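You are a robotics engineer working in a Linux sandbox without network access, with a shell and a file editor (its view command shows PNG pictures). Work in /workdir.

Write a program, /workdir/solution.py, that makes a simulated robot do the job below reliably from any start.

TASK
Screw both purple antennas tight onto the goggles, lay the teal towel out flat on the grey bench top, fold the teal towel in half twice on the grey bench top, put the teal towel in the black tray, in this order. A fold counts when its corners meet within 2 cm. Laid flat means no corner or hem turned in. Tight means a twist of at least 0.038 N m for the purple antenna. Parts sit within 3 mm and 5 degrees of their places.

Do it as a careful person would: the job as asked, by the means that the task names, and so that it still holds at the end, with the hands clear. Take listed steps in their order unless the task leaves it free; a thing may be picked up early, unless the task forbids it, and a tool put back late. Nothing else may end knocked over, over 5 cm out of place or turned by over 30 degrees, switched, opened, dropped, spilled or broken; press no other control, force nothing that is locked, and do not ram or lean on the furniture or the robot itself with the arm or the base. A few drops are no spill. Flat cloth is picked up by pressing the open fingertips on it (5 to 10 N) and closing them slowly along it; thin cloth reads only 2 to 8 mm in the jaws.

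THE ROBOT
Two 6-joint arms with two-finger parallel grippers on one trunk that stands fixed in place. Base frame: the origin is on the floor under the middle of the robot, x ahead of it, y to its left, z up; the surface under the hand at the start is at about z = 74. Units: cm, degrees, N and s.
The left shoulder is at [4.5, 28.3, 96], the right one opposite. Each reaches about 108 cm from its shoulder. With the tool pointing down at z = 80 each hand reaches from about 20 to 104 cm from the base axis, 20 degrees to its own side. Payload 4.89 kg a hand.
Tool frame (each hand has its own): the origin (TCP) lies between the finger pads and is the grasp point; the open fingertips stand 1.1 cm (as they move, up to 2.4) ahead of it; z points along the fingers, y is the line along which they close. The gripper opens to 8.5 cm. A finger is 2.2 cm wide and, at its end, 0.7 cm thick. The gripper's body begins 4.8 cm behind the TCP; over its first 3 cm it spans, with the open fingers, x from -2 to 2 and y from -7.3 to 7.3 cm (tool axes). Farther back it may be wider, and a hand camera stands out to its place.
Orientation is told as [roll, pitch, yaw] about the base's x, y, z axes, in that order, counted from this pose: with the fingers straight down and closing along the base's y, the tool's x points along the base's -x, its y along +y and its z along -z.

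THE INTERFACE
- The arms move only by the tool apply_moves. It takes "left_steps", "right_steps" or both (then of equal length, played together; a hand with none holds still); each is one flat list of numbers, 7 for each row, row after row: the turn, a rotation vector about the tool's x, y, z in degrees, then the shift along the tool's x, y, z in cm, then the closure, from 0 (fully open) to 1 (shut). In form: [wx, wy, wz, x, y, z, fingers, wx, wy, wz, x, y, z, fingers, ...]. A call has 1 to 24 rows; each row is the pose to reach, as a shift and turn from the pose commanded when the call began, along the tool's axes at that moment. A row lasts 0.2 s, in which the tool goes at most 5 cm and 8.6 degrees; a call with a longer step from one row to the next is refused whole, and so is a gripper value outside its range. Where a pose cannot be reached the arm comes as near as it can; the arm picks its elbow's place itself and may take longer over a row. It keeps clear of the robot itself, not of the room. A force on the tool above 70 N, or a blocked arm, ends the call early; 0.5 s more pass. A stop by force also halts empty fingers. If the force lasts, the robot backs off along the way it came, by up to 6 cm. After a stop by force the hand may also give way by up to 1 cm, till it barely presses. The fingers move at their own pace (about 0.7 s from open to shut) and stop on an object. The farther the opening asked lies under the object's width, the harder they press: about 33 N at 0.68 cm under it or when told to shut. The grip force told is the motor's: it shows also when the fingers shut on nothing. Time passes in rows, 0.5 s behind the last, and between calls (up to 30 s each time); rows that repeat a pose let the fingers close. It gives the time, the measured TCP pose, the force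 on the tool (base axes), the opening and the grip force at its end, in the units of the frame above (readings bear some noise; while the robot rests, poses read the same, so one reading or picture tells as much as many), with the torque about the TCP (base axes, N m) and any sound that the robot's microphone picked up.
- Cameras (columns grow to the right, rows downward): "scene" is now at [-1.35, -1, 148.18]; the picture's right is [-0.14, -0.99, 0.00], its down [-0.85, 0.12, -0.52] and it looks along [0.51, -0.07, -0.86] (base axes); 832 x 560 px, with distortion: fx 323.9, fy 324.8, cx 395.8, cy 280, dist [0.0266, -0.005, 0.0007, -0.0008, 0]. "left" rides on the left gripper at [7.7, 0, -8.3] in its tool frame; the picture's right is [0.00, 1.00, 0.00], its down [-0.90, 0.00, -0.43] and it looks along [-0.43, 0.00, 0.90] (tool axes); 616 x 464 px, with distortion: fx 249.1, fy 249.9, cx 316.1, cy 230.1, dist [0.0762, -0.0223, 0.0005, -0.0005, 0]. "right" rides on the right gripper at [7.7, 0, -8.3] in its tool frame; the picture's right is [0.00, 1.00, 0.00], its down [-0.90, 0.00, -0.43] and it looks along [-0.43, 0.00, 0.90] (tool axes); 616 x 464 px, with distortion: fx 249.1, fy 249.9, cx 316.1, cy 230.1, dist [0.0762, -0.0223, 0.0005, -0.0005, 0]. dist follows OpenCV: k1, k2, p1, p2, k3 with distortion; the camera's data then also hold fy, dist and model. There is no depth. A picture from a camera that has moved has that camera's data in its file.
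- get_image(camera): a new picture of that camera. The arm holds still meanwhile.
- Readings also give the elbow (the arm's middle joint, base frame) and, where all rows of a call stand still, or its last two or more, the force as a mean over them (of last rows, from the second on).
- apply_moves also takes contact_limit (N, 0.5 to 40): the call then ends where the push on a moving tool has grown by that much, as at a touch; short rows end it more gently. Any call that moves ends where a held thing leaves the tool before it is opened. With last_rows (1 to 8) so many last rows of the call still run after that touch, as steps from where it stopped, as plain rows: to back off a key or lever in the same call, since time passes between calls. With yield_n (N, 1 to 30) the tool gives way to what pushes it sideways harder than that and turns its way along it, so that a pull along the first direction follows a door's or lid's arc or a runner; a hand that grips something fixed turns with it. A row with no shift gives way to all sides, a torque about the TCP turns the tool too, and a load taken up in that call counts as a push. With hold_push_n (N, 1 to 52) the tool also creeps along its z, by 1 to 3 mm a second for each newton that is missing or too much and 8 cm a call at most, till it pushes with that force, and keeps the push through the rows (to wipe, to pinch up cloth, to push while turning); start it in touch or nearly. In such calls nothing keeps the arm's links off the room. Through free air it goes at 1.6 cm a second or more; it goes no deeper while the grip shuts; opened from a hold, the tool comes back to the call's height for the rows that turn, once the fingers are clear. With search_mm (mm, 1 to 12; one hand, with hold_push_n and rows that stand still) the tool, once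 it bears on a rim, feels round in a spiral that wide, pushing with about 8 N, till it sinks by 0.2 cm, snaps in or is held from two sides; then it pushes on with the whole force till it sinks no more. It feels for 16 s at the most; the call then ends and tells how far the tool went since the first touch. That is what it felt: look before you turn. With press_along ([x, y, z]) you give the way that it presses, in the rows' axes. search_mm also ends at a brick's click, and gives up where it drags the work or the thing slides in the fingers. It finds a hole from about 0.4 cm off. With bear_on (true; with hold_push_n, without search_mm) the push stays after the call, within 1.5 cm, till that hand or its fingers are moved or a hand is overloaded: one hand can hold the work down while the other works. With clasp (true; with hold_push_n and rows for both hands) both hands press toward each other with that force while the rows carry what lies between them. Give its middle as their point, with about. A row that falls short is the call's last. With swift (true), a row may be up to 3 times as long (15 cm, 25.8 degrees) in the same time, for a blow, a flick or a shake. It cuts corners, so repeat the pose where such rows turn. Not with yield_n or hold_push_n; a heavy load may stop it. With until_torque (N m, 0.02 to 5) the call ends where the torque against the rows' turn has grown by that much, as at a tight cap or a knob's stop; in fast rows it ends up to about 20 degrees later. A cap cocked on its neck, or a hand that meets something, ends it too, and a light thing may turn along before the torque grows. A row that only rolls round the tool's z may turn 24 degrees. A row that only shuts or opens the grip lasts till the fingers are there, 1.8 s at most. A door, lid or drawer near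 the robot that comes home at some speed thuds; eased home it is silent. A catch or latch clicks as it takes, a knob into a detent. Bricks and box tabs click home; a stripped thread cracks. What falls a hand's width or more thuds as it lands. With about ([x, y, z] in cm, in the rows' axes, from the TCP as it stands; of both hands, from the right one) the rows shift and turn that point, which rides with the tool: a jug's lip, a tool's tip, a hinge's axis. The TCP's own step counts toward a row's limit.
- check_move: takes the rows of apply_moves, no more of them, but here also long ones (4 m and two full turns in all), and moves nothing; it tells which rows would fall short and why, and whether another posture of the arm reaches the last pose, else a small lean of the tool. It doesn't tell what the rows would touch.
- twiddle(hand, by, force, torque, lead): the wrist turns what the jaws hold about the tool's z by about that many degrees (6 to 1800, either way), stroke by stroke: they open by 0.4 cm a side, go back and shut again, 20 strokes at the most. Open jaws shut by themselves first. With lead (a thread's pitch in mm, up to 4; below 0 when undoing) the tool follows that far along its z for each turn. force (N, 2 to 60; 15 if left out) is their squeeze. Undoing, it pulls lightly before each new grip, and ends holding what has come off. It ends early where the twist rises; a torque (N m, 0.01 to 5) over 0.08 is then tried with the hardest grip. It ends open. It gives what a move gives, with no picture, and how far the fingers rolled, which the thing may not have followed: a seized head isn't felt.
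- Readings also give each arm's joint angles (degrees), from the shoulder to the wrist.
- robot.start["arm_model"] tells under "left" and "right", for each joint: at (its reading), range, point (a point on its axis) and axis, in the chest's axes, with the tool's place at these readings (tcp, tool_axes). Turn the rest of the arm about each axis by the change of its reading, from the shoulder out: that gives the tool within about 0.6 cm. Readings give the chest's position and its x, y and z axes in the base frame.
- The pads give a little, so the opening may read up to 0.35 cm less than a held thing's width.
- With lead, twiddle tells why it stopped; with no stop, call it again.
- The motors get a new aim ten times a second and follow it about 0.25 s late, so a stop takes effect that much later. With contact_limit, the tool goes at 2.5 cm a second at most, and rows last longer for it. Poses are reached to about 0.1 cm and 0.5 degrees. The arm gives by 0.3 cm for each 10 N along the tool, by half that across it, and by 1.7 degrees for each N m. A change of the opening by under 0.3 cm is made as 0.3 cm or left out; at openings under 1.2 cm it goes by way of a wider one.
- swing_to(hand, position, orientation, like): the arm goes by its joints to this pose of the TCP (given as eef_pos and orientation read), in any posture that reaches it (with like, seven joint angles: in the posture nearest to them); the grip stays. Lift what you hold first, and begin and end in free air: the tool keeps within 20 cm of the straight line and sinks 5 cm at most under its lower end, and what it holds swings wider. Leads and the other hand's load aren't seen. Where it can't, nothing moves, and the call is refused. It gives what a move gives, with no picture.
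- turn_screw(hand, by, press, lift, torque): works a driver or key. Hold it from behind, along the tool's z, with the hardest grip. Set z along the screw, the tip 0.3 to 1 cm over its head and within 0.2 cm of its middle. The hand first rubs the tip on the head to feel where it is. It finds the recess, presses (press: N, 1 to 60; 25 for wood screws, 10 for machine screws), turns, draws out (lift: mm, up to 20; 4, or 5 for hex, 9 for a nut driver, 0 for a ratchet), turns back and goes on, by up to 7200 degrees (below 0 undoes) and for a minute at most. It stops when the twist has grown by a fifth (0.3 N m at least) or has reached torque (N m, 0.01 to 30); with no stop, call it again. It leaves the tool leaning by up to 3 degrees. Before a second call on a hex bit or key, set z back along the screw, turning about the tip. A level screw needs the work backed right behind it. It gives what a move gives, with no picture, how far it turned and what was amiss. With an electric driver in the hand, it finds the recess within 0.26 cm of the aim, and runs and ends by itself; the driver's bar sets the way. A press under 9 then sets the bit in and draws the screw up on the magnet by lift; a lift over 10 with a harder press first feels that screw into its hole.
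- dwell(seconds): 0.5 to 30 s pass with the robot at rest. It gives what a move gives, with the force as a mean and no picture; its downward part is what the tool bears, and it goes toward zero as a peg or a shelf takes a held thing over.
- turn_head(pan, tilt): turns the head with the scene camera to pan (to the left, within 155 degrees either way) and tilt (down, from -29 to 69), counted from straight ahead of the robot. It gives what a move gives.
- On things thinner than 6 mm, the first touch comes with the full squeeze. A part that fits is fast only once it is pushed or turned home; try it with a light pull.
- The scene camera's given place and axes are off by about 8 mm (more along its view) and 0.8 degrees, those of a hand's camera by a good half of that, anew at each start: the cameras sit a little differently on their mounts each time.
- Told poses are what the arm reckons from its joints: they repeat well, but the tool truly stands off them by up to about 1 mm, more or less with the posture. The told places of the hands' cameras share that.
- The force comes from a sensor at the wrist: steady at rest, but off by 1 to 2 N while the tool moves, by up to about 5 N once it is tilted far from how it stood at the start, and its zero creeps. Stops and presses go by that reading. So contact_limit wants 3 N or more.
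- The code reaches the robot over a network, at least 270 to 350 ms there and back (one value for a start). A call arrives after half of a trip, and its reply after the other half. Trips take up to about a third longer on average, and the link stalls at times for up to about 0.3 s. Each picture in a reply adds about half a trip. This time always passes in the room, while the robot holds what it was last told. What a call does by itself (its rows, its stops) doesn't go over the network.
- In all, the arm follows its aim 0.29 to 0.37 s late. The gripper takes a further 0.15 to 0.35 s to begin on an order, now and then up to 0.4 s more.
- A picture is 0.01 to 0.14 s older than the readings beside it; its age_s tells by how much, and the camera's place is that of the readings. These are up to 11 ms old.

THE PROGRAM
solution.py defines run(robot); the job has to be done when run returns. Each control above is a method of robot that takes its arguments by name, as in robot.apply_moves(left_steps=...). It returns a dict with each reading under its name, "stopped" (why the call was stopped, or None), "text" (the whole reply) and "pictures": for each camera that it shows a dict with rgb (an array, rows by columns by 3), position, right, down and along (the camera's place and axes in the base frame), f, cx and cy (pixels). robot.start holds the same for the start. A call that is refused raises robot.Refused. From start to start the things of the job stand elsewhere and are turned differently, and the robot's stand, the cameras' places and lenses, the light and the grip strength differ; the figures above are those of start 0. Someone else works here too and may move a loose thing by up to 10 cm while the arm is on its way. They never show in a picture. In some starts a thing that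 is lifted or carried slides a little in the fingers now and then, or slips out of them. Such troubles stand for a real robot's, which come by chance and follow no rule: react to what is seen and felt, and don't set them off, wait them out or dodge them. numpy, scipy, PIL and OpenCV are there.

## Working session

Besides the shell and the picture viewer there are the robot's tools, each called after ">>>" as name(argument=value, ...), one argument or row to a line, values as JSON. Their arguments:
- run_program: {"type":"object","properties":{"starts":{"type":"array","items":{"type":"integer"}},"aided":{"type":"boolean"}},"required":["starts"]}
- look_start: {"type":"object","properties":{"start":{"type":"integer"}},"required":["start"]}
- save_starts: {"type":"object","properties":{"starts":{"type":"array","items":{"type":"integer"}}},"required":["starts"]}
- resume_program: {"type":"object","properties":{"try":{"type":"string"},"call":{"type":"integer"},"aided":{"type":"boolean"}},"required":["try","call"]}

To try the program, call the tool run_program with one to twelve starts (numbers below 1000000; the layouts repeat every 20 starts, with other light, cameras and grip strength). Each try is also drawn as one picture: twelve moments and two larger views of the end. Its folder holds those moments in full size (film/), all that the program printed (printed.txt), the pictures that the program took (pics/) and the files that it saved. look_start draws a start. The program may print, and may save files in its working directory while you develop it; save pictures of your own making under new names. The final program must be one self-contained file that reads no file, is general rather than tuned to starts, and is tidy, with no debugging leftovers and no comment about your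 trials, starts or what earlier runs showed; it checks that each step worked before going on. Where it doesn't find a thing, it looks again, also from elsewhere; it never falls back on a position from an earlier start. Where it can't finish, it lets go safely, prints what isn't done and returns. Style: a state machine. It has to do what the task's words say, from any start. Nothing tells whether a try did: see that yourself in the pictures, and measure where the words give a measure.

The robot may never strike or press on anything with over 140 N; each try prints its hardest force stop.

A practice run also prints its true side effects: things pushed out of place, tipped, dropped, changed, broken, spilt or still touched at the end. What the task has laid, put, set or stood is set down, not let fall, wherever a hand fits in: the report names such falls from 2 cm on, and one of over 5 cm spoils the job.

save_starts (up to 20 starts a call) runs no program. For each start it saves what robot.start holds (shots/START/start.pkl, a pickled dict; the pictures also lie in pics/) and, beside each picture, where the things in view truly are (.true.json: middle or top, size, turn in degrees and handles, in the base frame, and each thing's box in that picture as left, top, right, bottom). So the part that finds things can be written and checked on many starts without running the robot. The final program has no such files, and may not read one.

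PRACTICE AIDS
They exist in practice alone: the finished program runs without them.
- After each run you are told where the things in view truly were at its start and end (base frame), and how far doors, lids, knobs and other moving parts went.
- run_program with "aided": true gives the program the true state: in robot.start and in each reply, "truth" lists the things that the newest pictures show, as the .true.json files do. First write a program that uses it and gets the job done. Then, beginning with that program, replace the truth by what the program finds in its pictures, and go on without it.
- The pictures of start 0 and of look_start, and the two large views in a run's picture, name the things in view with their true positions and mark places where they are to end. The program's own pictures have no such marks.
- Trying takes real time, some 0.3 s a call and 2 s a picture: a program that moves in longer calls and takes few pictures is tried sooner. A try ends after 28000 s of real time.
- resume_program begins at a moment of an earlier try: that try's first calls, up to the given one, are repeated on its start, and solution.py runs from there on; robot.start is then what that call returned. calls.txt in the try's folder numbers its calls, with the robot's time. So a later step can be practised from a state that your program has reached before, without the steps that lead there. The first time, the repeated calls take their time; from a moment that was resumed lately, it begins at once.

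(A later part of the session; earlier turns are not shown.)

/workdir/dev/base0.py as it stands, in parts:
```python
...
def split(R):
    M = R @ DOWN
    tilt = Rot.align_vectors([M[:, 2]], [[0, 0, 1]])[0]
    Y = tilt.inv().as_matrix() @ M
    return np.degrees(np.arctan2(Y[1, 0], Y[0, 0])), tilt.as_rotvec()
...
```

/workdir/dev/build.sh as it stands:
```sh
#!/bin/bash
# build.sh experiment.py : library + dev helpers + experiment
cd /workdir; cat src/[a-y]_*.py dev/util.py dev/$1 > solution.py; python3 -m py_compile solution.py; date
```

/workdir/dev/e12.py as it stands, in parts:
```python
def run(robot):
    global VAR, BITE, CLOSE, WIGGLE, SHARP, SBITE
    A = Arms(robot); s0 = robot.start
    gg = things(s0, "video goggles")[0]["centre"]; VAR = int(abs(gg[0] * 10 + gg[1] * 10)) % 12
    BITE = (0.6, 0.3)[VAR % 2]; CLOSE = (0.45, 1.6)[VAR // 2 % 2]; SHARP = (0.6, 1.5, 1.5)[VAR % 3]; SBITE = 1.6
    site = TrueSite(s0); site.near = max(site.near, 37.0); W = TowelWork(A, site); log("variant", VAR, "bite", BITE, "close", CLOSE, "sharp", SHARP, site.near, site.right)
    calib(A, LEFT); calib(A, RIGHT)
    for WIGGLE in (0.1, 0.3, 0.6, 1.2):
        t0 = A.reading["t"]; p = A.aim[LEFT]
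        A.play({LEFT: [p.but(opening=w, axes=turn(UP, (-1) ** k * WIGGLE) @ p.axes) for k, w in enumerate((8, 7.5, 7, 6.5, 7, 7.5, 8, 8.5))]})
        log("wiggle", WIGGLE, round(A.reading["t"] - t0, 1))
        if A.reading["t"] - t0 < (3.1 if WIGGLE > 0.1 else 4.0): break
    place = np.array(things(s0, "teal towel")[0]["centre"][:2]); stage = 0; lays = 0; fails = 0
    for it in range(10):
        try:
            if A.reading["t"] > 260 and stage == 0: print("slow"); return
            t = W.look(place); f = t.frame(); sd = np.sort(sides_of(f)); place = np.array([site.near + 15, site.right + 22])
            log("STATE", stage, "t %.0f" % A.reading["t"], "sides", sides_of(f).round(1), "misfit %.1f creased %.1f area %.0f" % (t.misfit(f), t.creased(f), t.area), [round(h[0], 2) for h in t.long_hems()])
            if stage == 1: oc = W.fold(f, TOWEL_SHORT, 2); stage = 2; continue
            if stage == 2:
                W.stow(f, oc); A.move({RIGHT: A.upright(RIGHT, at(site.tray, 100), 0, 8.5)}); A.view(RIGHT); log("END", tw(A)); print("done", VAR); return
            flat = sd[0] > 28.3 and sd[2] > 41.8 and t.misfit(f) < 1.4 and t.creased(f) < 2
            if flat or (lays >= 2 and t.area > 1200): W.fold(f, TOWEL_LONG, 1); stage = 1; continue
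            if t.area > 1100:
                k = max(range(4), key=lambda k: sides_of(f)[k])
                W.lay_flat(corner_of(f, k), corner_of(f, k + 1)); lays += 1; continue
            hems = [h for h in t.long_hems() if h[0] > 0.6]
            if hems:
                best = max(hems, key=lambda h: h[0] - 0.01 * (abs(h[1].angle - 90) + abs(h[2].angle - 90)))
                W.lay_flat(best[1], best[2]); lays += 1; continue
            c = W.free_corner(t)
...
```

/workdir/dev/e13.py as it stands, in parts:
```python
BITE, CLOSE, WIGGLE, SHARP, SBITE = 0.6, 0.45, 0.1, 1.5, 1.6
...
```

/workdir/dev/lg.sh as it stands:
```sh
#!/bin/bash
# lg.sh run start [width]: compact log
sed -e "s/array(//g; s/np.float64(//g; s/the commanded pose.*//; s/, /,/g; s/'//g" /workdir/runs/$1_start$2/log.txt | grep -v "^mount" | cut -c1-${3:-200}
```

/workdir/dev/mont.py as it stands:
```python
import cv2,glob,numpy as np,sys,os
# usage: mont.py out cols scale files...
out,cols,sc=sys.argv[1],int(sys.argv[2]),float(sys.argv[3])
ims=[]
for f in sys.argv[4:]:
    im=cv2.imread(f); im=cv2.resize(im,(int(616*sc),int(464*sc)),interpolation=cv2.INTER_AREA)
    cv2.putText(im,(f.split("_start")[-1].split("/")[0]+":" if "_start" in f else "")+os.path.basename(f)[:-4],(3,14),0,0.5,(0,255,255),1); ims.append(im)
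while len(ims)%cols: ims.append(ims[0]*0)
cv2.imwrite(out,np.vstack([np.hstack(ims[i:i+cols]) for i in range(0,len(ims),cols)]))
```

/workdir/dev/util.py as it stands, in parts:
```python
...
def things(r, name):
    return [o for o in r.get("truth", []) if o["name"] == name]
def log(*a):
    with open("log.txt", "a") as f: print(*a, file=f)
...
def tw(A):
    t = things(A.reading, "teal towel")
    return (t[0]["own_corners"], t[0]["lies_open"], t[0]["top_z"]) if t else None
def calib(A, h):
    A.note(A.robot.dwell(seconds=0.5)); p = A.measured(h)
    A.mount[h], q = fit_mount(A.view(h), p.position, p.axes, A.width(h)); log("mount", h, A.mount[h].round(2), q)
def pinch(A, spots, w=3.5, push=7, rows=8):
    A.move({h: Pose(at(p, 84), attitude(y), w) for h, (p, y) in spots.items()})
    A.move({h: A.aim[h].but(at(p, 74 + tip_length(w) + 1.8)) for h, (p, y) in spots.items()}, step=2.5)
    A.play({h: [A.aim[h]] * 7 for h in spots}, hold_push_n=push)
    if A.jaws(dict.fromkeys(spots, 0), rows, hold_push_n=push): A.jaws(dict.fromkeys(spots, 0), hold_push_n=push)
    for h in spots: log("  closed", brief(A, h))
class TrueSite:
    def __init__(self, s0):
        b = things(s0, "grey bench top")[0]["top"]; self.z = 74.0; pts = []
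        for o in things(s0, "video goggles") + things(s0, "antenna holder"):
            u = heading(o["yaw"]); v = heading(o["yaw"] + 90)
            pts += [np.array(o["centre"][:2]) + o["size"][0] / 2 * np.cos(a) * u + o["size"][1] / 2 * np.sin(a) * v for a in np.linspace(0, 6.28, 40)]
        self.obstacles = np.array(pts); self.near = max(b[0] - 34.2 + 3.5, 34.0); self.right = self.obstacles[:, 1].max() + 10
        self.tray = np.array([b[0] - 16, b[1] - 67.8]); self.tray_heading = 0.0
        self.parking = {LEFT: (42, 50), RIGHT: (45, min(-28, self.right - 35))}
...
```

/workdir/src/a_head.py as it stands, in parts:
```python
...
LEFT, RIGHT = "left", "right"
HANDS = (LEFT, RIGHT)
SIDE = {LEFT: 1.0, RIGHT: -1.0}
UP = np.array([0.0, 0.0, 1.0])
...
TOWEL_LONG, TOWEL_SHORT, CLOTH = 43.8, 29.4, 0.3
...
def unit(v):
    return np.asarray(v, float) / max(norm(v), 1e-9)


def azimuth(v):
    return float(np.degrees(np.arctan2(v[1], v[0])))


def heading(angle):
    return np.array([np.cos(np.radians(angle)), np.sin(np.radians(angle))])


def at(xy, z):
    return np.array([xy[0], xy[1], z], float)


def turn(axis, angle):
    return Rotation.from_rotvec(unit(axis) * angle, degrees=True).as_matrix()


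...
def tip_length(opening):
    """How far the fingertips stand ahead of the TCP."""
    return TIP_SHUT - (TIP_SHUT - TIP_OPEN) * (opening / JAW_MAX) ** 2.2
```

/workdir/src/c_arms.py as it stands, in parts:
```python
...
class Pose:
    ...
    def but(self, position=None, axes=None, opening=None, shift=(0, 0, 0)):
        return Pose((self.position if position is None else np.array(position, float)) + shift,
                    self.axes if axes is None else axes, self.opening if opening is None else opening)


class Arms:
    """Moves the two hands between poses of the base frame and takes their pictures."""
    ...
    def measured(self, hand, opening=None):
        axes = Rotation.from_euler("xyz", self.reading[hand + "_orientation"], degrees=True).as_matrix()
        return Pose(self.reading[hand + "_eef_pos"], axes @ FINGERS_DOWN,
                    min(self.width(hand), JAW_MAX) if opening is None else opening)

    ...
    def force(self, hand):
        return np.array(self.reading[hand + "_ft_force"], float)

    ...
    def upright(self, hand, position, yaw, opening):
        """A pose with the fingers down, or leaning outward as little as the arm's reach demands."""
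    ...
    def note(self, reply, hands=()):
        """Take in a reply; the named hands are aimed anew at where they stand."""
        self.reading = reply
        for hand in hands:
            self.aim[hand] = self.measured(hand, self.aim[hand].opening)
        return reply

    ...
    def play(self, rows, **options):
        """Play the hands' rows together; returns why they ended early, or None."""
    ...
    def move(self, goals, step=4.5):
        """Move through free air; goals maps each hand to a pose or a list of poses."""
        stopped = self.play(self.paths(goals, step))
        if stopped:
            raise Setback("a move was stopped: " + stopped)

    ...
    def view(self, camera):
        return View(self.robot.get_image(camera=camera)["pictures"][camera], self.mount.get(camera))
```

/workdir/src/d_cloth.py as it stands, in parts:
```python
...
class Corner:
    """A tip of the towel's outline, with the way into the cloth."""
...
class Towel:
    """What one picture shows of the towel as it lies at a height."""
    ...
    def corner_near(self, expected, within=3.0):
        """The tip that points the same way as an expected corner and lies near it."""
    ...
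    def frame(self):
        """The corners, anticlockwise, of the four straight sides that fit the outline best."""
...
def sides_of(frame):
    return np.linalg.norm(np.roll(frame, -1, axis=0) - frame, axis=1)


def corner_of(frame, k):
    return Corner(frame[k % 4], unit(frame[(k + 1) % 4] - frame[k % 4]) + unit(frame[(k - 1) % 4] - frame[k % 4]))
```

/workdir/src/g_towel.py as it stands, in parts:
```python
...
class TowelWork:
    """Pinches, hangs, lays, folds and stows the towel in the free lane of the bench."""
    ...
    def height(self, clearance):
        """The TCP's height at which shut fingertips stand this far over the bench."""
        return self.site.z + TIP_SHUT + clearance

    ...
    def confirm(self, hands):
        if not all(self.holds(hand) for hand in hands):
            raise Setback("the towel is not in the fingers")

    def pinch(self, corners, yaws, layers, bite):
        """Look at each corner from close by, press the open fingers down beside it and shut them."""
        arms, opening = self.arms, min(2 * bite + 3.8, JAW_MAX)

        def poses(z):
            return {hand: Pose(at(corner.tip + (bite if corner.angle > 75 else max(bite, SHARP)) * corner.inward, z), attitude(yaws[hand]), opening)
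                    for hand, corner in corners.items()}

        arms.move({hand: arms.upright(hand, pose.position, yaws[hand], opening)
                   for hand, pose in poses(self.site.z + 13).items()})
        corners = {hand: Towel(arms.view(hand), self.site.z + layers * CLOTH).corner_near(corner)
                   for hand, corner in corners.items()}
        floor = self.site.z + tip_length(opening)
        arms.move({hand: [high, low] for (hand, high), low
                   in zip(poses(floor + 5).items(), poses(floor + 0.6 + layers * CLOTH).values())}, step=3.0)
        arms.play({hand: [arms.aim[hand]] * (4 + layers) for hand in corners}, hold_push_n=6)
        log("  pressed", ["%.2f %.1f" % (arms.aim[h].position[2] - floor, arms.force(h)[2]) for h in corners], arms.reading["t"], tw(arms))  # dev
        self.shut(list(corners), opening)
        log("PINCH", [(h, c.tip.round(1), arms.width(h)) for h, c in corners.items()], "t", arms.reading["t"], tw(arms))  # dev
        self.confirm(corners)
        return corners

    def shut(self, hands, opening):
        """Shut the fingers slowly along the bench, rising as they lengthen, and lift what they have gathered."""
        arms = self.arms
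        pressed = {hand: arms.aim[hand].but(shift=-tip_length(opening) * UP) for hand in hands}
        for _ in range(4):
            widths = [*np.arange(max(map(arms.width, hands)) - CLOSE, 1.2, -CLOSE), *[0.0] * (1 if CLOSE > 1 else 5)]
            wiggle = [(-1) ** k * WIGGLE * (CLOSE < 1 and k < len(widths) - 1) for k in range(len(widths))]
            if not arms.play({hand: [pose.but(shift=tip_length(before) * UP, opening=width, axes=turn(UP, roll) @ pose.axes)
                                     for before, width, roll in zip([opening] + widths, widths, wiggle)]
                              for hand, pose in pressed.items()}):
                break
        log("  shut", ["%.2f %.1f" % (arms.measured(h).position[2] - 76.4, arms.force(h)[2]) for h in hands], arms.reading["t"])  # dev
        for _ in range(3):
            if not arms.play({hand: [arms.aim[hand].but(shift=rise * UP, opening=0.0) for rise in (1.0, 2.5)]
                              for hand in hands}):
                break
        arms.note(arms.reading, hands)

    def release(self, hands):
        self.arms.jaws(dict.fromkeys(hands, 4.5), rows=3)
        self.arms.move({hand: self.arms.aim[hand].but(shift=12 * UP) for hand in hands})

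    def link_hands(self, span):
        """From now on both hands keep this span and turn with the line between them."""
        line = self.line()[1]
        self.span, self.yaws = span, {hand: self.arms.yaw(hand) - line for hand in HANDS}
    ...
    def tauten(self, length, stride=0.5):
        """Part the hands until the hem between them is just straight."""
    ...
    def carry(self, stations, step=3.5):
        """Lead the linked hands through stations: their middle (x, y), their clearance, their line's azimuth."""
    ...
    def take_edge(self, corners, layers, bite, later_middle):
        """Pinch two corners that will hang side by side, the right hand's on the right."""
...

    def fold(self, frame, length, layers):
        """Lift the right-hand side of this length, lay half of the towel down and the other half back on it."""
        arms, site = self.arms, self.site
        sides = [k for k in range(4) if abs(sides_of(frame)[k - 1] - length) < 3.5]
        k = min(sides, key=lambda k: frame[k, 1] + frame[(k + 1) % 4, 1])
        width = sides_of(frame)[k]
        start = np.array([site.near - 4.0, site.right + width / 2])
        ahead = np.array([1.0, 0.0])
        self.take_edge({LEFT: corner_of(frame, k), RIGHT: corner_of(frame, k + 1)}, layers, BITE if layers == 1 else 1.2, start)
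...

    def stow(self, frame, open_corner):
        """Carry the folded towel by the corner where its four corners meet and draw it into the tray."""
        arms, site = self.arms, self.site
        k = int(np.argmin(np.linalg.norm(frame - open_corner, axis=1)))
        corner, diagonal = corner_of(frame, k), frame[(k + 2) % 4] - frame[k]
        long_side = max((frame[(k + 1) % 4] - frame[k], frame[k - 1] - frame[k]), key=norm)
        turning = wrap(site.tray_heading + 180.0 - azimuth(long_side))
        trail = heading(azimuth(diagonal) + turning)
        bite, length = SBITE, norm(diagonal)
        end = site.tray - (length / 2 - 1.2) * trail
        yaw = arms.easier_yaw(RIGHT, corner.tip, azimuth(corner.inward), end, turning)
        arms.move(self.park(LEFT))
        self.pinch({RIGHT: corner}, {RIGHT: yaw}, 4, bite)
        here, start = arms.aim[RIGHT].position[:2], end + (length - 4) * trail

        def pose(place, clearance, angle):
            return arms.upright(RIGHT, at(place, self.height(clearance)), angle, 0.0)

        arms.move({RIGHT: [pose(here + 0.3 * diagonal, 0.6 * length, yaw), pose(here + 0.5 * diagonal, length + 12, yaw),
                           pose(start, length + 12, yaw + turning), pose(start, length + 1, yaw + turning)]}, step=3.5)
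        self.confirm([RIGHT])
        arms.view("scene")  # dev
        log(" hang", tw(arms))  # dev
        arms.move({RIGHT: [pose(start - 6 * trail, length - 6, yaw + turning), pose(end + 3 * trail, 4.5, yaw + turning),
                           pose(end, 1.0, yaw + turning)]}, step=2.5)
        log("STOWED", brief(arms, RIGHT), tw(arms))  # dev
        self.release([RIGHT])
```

View /workdir/v/a.png

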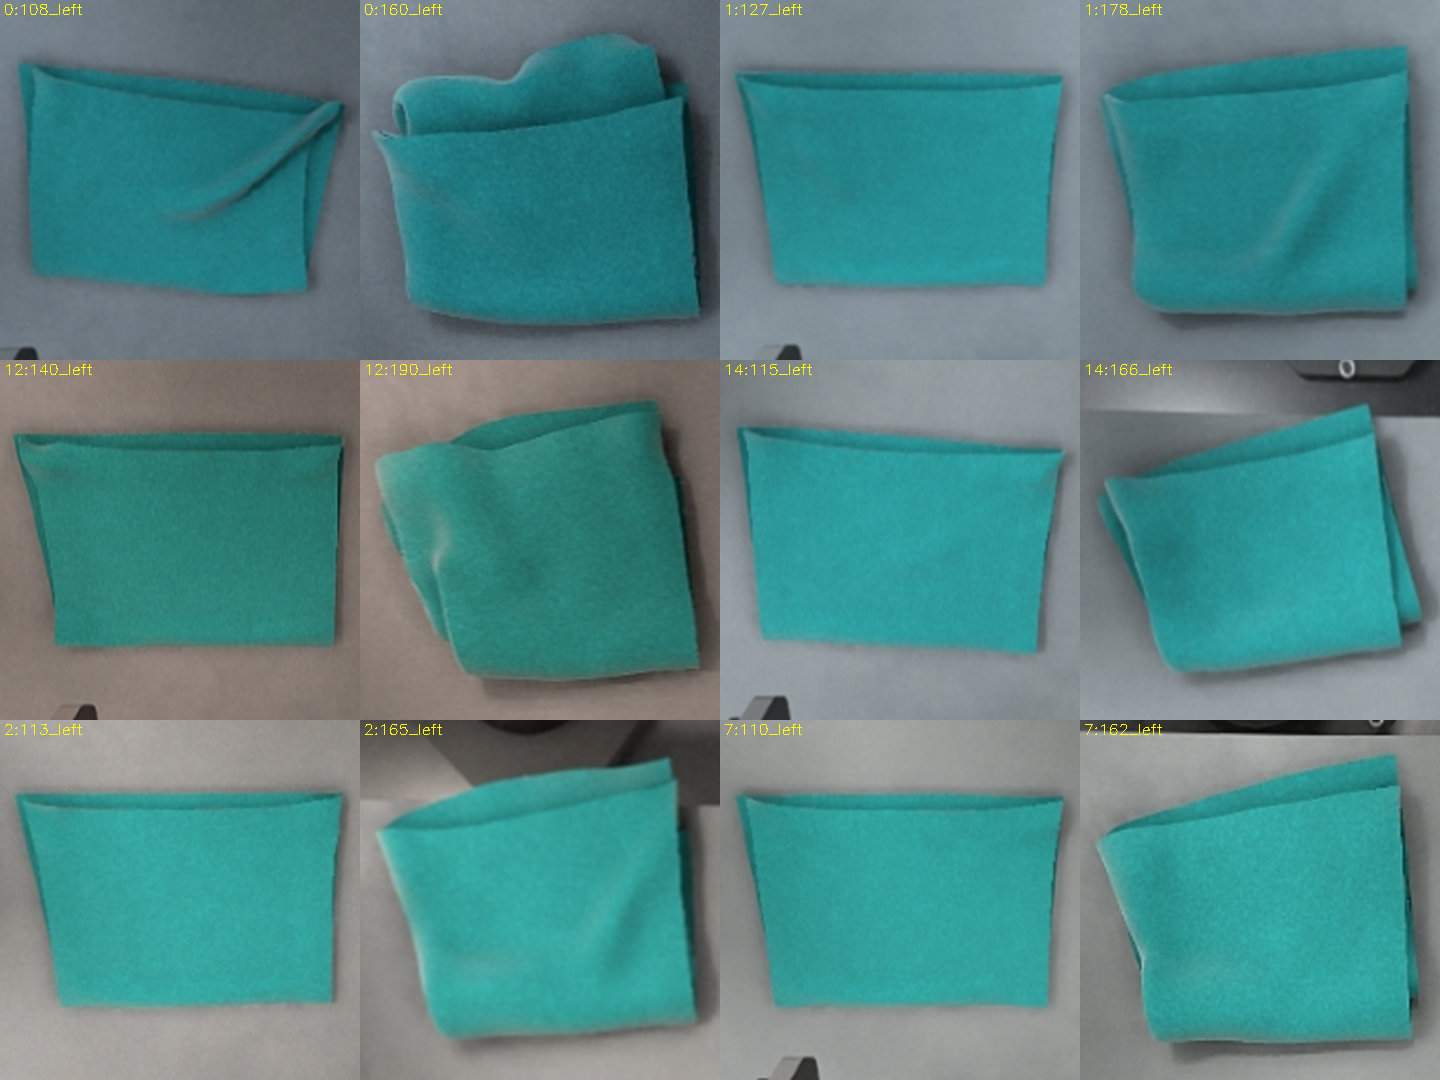

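```bash
cd /workdir; for s in 1 12 4 6; do echo == $s; dev/lg.sh 013 $s 210 | grep -B9 "SETBACK" | head -10 | grep -v "^ hang"; done; cat > dev/before_scene.py <<'E'
import sys,glob,os
for s in sys.argv[2].split(','):
    fs=sorted([f for f in glob.glob(f'/workdir/runs/{sys.argv[1]}_start{s}/pics/*.png') if not os.path.basename(f).startswith('000')],key=lambda f:int(os.path.basename(f).split('_')[0]))
    k=next(i for i,f in enumerate(fs) if 'scene' in f)
    print(*fs[k-3:k],sep='\n')
E
python3 dev/mont.py v/a.png 3 0.75 $(python3 dev/before_scene.py 013 1,12,4,6)
```

```text
== 1
PINCH [(right,[ 37. ,-17.6]),0.61),(left,[61.3,18. ]),0.21)] t 121.3 ([[37.3,33.3,75.2],[60.7,17.9,77.2],[37.2,-18.2,77.9],[57.4,-3.9,74.3]],0.57,78.5)
TAUT 41.5 -> 41.9 [0.4 1.2 3. ] [0.21,0.47]
LAID [[66.42,26.16,76.98]),[ 66.39,-15.68, 77.03])] ([[37.4,25.2,74.3],[66.2,26.0,75.5],[67.3,-17.4,75.8],[40.1,-18.0,75.5]],0.93,76.4)
LOOK [52.5  3.7] ([[37.3,25.2,74.3],[66.7,25.7,74.6],[68.0,-16.6,75.6],[40.1,-18.0,75.5]],0.96,75.6)
STATE 0 t 142 sides [43.7 28.2 41.5 29.9] misfit 1.7 creased 0.4 area 1238 [1.0,0.68]
  pressed [0.14 2.8,0.29 4.4] 151.0 ([[37.4,25.2,74.3],[66.7,25.7,74.6],[68.0,-16.6,75.6],[39.9,-18.1,74.3]],0.96,75.6)
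  shut [0.09 -0.5,0.24 4.6] 154.4
PINCH [(left,[37.4,25. ]),0.25),(right,[ 40.3,-17.6]),0.4)] t 156.5 ([[38.3,24.2,77.3],[66.6,25.7,74.6],[67.7,-17.2,74.7],[39.6,-18.4,76.8]],0.93,77.3)
TAUT 42.3 -> 42.2 [-0.2  0.9] [0.25,0.21]
SETBACK the towel is not in the fingers t 170.3 [38.09,26.39,76.96] [-0.1,0.4,-46.4] F [-0.1,-0.5,0.1] w 0.25 gf 20.9  t 170.3 [37.93,-15.77,76.94] [0.0,0.1,45.6] F [0.3,0.5,-0.5] w 0.00 gf 16.3 
== 12
  shut [0.02 5.6,-0.02 3.2] 115.6
PINCH [(right,[61.4,25.1]),0.27),(left,[36. ,60.4]),0.39)] t 116.9 ([[36.2,59.7,77.4],[58.6,46.5,74.7],[38.2,8.4,75.1],[61.0,25.1,76.4]],0.56,78.9)
TAUT 41.7 -> 42.6 [-0.2 -0.   0.4  1.2] [0.35,0.23]
LAID [[66.43,52.25,77.03]),[66.39, 9.63,76.97])] ([[66.8,52.9,75.6],[43.3,51.3,74.3],[37.4,10.3,74.3],[66.5,9.5,74.8]],0.91,77.1)
LOOK [53.1 31.5] ([[68.6,51.8,76.0],[43.3,51.3,74.3],[37.4,10.3,74.3],[66.7,9.5,74.5]],0.93,76.8)
STATE 0 t 138 sides [30.2 40.1 27.7 43.7] misfit 2.9 creased 3.8 area 1204 [1.0,0.25]
  pressed [0.40 4.8,0.07 4.2] 148.4 ([[68.6,51.8,76.0],[43.3,51.4,74.2],[37.6,10.3,74.3],[66.7,9.5,74.5]],0.93,76.8)
  shut [0.30 3.2,-0.02 5.7] 151.3
PINCH [(left,[42.5,52. ]),0.43),(right,[37.6,10.7]),0.0)] t 152.6 ([[68.9,52.1,74.8],[43.1,51.5,76.8],[39.0,12.2,76.5],[66.4,9.3,74.5]],0.92,77.7)
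SETBACK the towel is not in the fingers t 152.6 [42.86,51.62,79.03] [0.2,-0.3,-52.2] F [-0.1,0.1,-0.4] w 0.43 gf 38.1  t 152.6 [38.04,11.09,78.72] [0.2,0.1,41.6] F [0.0,-0.3,-0.4] w 0.00 gf 28.4 
== 4
  shut [0.01 -0.1,0.23 2.8] 115.9
PINCH [(left,[39.6,36.3]),0.23),(right,[44.5,-6.3]),0.53)] t 117.3 ([[44.3,-6.6,78.0],[71.8,-4.3,74.3],[68.5,37.7,74.3],[40.7,35.2,76.8]],0.89,78.3)
TAUT 41.9 -> 42.3 [-0.1  0.2  1. ] [0.21,0.53]
LAID [[40.19,38.34,76.96]),[40.24,-3.94,76.95])] ([[39.7,-4.7,75.9],[67.7,-6.0,74.3],[69.5,37.8,74.3],[40.8,37.7,74.8]],0.94,76.2)
LOOK [55.2 15.9] ([[39.3,-4.3,75.5],[67.8,-6.0,74.3],[69.5,37.8,74.3],[40.3,37.7,74.3]],0.96,75.5)
STATE 0 t 137 sides [28.6 43.7 29.6 40.7] misfit 1.7 creased 1.5 area 1224 [1.0,0.93]
  pressed [-0.02 5.6,0.41 1.3] 147.3 ([[39.3,-4.3,75.5],[67.8,-6.0,74.3],[69.5,37.8,74.3],[40.3,37.7,74.3]],0.96,75.5)
  shut [-0.08 6.7,0.39 0.5] 151.0
PINCH [(left,[39.8,-3.8]),0.53),(right,[68. ,-5.4]),0.0)] t 152.5 ([[39.6,-4.0,78.4],[67.7,-5.8,74.3],[69.5,37.8,74.3],[40.2,37.6,74.3]],0.94,78.8)
SETBACK the towel is not in the fingers t 152.5 [40.3,-3.32,78.63] [-0.1,-0.2,42.4] F [0.0,-0.1,-0.4] w 0.53 gf 6.4  t 152.5 [67.58,-4.94,79.28] [-0.1,0.3,131.7] F [-0.1,-0.7,0.1] w 0.00 gf 33.5 
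== 6
PINCH [(left,[37.2,45.4]),0.33),(right,[40.4, 2.6]),0.39)] t 107.6 ([[40.4,2.6,77.3],[68.4,4.1,74.9],[66.0,45.9,74.3],[37.7,45.1,76.9]],0.91,78.4)
TAUT 42.6 -> 43.0 [0.8 0.9 2.2] [0.33,0.39]
LAID [[37.92,46.14,76.89]),[37.92, 3.18,76.94])] ([[37.8,3.0,75.4],[67.0,2.9,74.9],[66.9,46.7,74.3],[38.1,46.0,74.7]],0.98,75.7)
LOOK [52.8 24.6] ([[37.8,3.4,75.1],[67.1,2.9,74.9],[66.9,46.7,74.3],[37.7,45.9,74.4]],0.99,75.1)
STATE 0 t 128 sides [29.4 43.4 29.2 41.9] misfit 0.9 creased 2.4 area 1251 [1.0,1.0]
  pressed [0.38 0.8,0.05 7.9] 137.3 ([[37.8,3.4,75.1],[67.1,2.9,74.9],[66.9,46.7,74.3],[37.7,45.9,74.4]],0.99,75.1)
  shut [0.43 0.6,-0.02 9.4] 144.2
PINCH [(left,[38.2, 3.7]),0.45),(right,[67. , 3.4]),0.24)] t 145.5 ([[38.0,3.3,78.0],[66.0,4.2,77.9],[67.1,46.4,74.3],[37.4,45.6,74.3]],0.93,78.6)
STOP stopped in row 15 (right hand): the held thing left the tool; 
SETBACK a move was stopped: stopped in row 15 (right hand): the held thing left the tool; 
```

View /workdir/v/a.png

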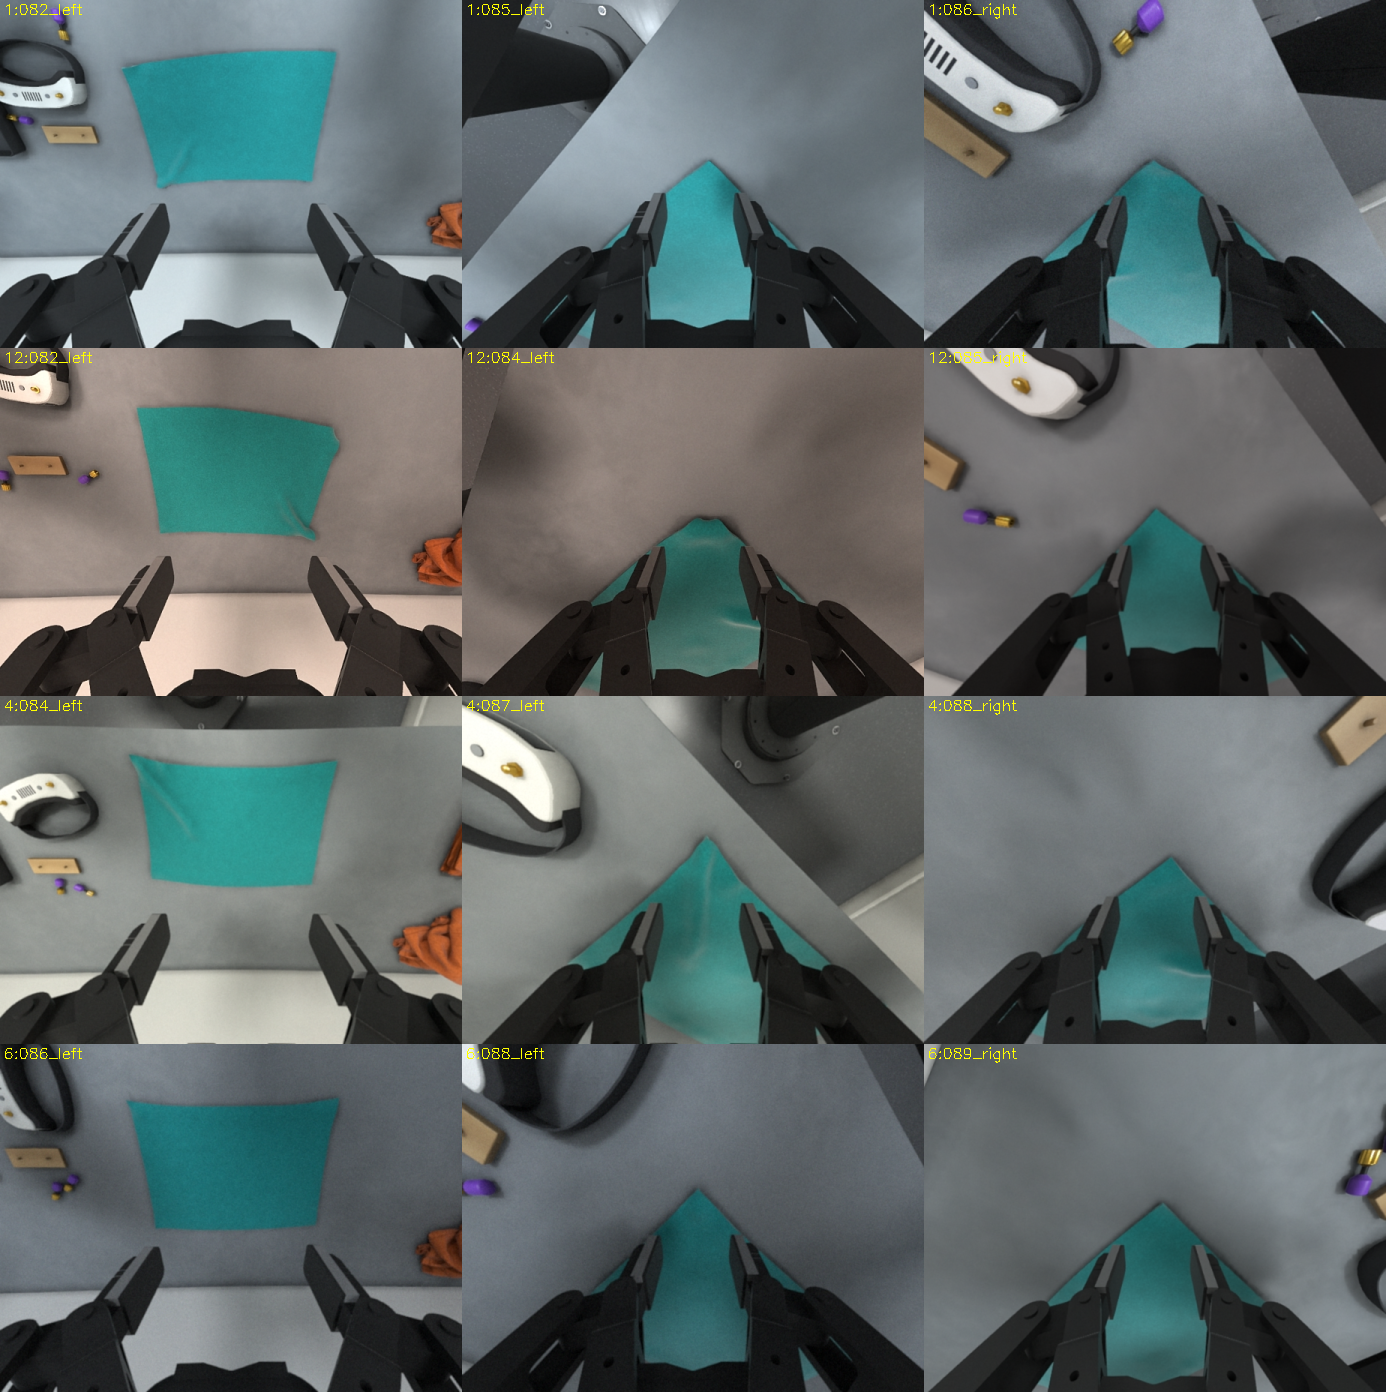

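```bash
cd /workdir; python3 - <<'E'
s=open('src/g_towel.py').read()
a=s.index("        floor = self.site.z + tip_length(opening)")
b=s.index("    def release(self")
s=s[:a]+'''        floor = self.site.z + tip_length(opening)
        free = {hand: arms.force(hand)[2] for hand in corners}
        arms.move({hand: [high, low] for (hand, high), low
                   in zip(poses(floor + 5).items(), poses(floor + layers * CLOTH).values())}, step=3.0)
        for _ in range(4):
            arms.play({hand: [arms.aim[hand]] * 4 for hand in corners}, hold_push_n=7)
            log("  pressed", ["%.2f %.1f" % (arms.aim[h].position[2] - floor, arms.force(h)[2] - free[h]) for h in corners], arms.reading["t"])  # dev
            if all(arms.force(hand)[2] - free[hand] > 3.0 for hand in corners):
                break
        self.shut(corners, opening)
        for h, c in corners.items(): d = min(np.array(tw(arms)[0]) - arms.aim[h].position, key=norm); log("PQ", h, layers, bite, "ang %.0f w %.2f along %.1f lat %.1f z %.1f" % (c.angle, arms.width(h), d[:2] @ c.inward, np.cross(c.inward, d[:2]), d[2]), "follow", FOLLOW)  # dev
        log("PINCH", [(h, c.tip.round(1), arms.width(h)) for h, c in corners.items()], "t", arms.reading["t"], tw(arms))  # dev
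        self.confirm(corners)
        return corners

    def shut(self, corners, opening):
        """Shut the fingers slowly along the bench, rising as they lengthen, and lift what they have gathered."""
        arms, hands = self.arms, list(corners)
        pressed = {hand: arms.aim[hand].but(shift=-tip_length(opening) * UP) for hand in hands}
        for _ in range(4):
            widths = [*np.arange(max(map(arms.width, hands)) - 0.45, 1.2, -0.45), *[0.0] * 5]
            rolls = [0.1 * (-1) ** k for k in range(len(widths) - 1)] + [0.0]
            if not arms.play({hand: [pose.but(shift=at(FOLLOW * np.clip(1 - before / 3.0, 0, 1) * corners[hand].inward, tip_length(before)),
                                              opening=width, axes=turn(UP, roll) @ pose.axes)
                                     for before, width, roll in zip([opening] + widths, widths, rolls)]
                              for hand, pose in pressed.items()}):
                break
        log("  shut", ["%.2f %.1f" % (arms.measured(h).position[2] - 76.4, arms.force(h)[2]) for h in hands], arms.reading["t"])  # dev
        for _ in range(3):
            if not arms.play({hand: [arms.aim[hand].but(shift=rise * UP, opening=0.0) for rise in (1.0, 2.5)]
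                              for hand in hands}):
                break
        arms.note(arms.reading, hands)

'''+s[b:]
a=s.index("    def fold(self")
b=s.index("    def stow(self")
s=s[:a]+'''    def right_end(self, frame, length):
        """The index of the frame's corner that begins its right-hand end, an end between sides of this length."""
        ends = [k for k in range(4) if abs(sides_of(frame)[k - 1] - length) < 3.5]
        return min(ends, key=lambda k: frame[k, 1] + frame[(k + 1) % 4, 1])

    def fold_once(self, frame):
        """Hang the towel from a short hem, lay half of it down and the other half back on it."""
        arms, site = self.arms, self.site
        k = self.right_end(frame, TOWEL_LONG)
        start = np.array([max(site.front - 0.5, 29.0), max(site.right - 3.0, 1.0) + TOWEL_SHORT / 2])
        ahead = np.array([1.0, 0.0])
        self.take_edge({LEFT: corner_of(frame, k), RIGHT: corner_of(frame, k + 1)}, 1, BITE, start)
        middle, line, _ = self.line()
        self.carry([(middle[:2] + 3 * heading(line - 90), 14.0, line), (start + 6 * ahead, TOWEL_LONG + 4, 90),
                    (start, TOWEL_LONG + 2, 90)], step=4.5)
        self.tauten(TOWEL_SHORT)
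        log(" hang", start, tw(arms))  # dev
        self.carry([(start + run * ahead, clearance, 90)
                    for run, clearance in ((6, TOWEL_LONG - 6), (28, 23), (42, 17), (24, 12), (18, 8.5))])
        tips = {}
        for hand in HANDS:
            expected = Corner(start + (9.0, SIDE[hand] * TOWEL_SHORT / 2), (1.0, -SIDE[hand]))
            tips[hand] = Towel(arms.view(hand), site.z + CLOTH).corner_near(expected, within=9.0).tip
        log("UNDER", tips, tw(arms))  # dev
        line = azimuth(tips[LEFT] - tips[RIGHT])
        end, back = tips[LEFT] + (DELTA - self.span / 2) * heading(line), heading(line - 90)
        self.carry([(end + 4 * back, 5.0, line), (end + 1.0 * back, 2.1, line), (end - 0.2 * back, 0.6, line)], step=1.5)
        log("PLACED", [arms.measured(h).position for h in HANDS], tw(arms))  # dev
        self.release(HANDS)

    def fold_again(self, frame):
        """Bring the right-hand end of the folded towel over onto its left-hand end; returns the open corner."""
        arms, site = self.arms, self.site
        k = self.right_end(frame, TOWEL_SHORT)
        corners = {LEFT: corner_of(frame, k), RIGHT: corner_of(frame, k + 1)}
        yaws = {hand: azimuth(corner.inward) for hand, corner in corners.items()}
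        self.pinch(corners, yaws, 2, 0.8)
        first = {hand: arms.aim[hand].position[:2] for hand in HANDS}
        way, across = unit(frame[k - 1] - frame[k] + frame[(k + 2) % 4] - frame[(k + 1) % 4]), unit(first[RIGHT] - first[LEFT])

        def arc(stations):
            arms.move({hand: [arms.upright(hand, at(first[hand] + shift + 0.2 * SIDE[hand] * across, self.height(clearance)), yaws[hand], 0.0)
                              for shift, clearance in stations] for hand in HANDS}, step=2.5)
            self.confirm(HANDS)

        arc([(2 * way, 5.5), (6 * way, 10.0), (11 * way, 12.5), (16 * way, 11.5)])
        tip = Towel(arms.view(LEFT), site.z + 2 * CLOTH).corner_near(corner_of(frame, k - 1)).tip
        log("UNDER2", tip, tw(arms))  # dev
        end = tip - SPRING * way + 0.7 * across - first[LEFT]
        arc([(end - 2.5 * way, DROP + 4.5), (end, DROP)])
        log("PLACED2", [arms.measured(h).position for h in HANDS], tw(arms))  # dev
        self.release(HANDS)
        c = np.array(tw(arms)[0]); log("FOLD2", "way", way.round(2), [(round((p[:2] - tip) @ way, 1), round((p[:2] - tip) @ across, 1), p[2]) for p in c[np.argsort(c[:, 2])]])  # dev
        return tip

'''+s[b:]
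open('src/g_towel.py','w').write(s)
u=open('dev/util.py').read()
u=u.replace("self.near = max(b[0] - 34.2 + 3.5, 34.0);","self.front = b[0] - 34.2; self.near = max(b[0] - 34.2 + 3.5, 37.0);")
open('dev/util.py','w').write(u)
e=open('dev/e12.py').read()
a=e.index("    global VAR"); b=e.index("    place = np.array(things")
e=e[:a]+'''    global VAR, BITE, SHARP, SBITE, FOLLOW, DELTA, SPRING, DROP
    A = Arms(robot); s0 = robot.start
    gg = things(s0, "video goggles")[0]["centre"]; VAR = int(abs(gg[0] * 10 + gg[1] * 10)) % 12
    BITE = 0.6; SHARP = 0.9; SBITE = 1.6; FOLLOW = (0.0, 0.4)[VAR % 2]; DELTA = (0.0, 0.6)[VAR // 2 % 2]; SPRING = 6.4; DROP = (2.0, 2.0, 3.5)[VAR % 3]
    site = TrueSite(s0); W = TowelWork(A, site); log("variant", VAR, "follow", FOLLOW, "delta", DELTA, "drop", DROP, site.near, site.right)
    calib(A, LEFT); calib(A, RIGHT)
'''+e[b:]
e=e.replace("W.fold(f, TOWEL_SHORT, 2)","W.fold_again(f)").replace("W.fold(f, TOWEL_LONG, 1)","W.fold_once(f)")
open('dev/e14.py','w').write(e)
E
dev/build.sh e14.py
```

```text
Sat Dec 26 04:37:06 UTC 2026
```

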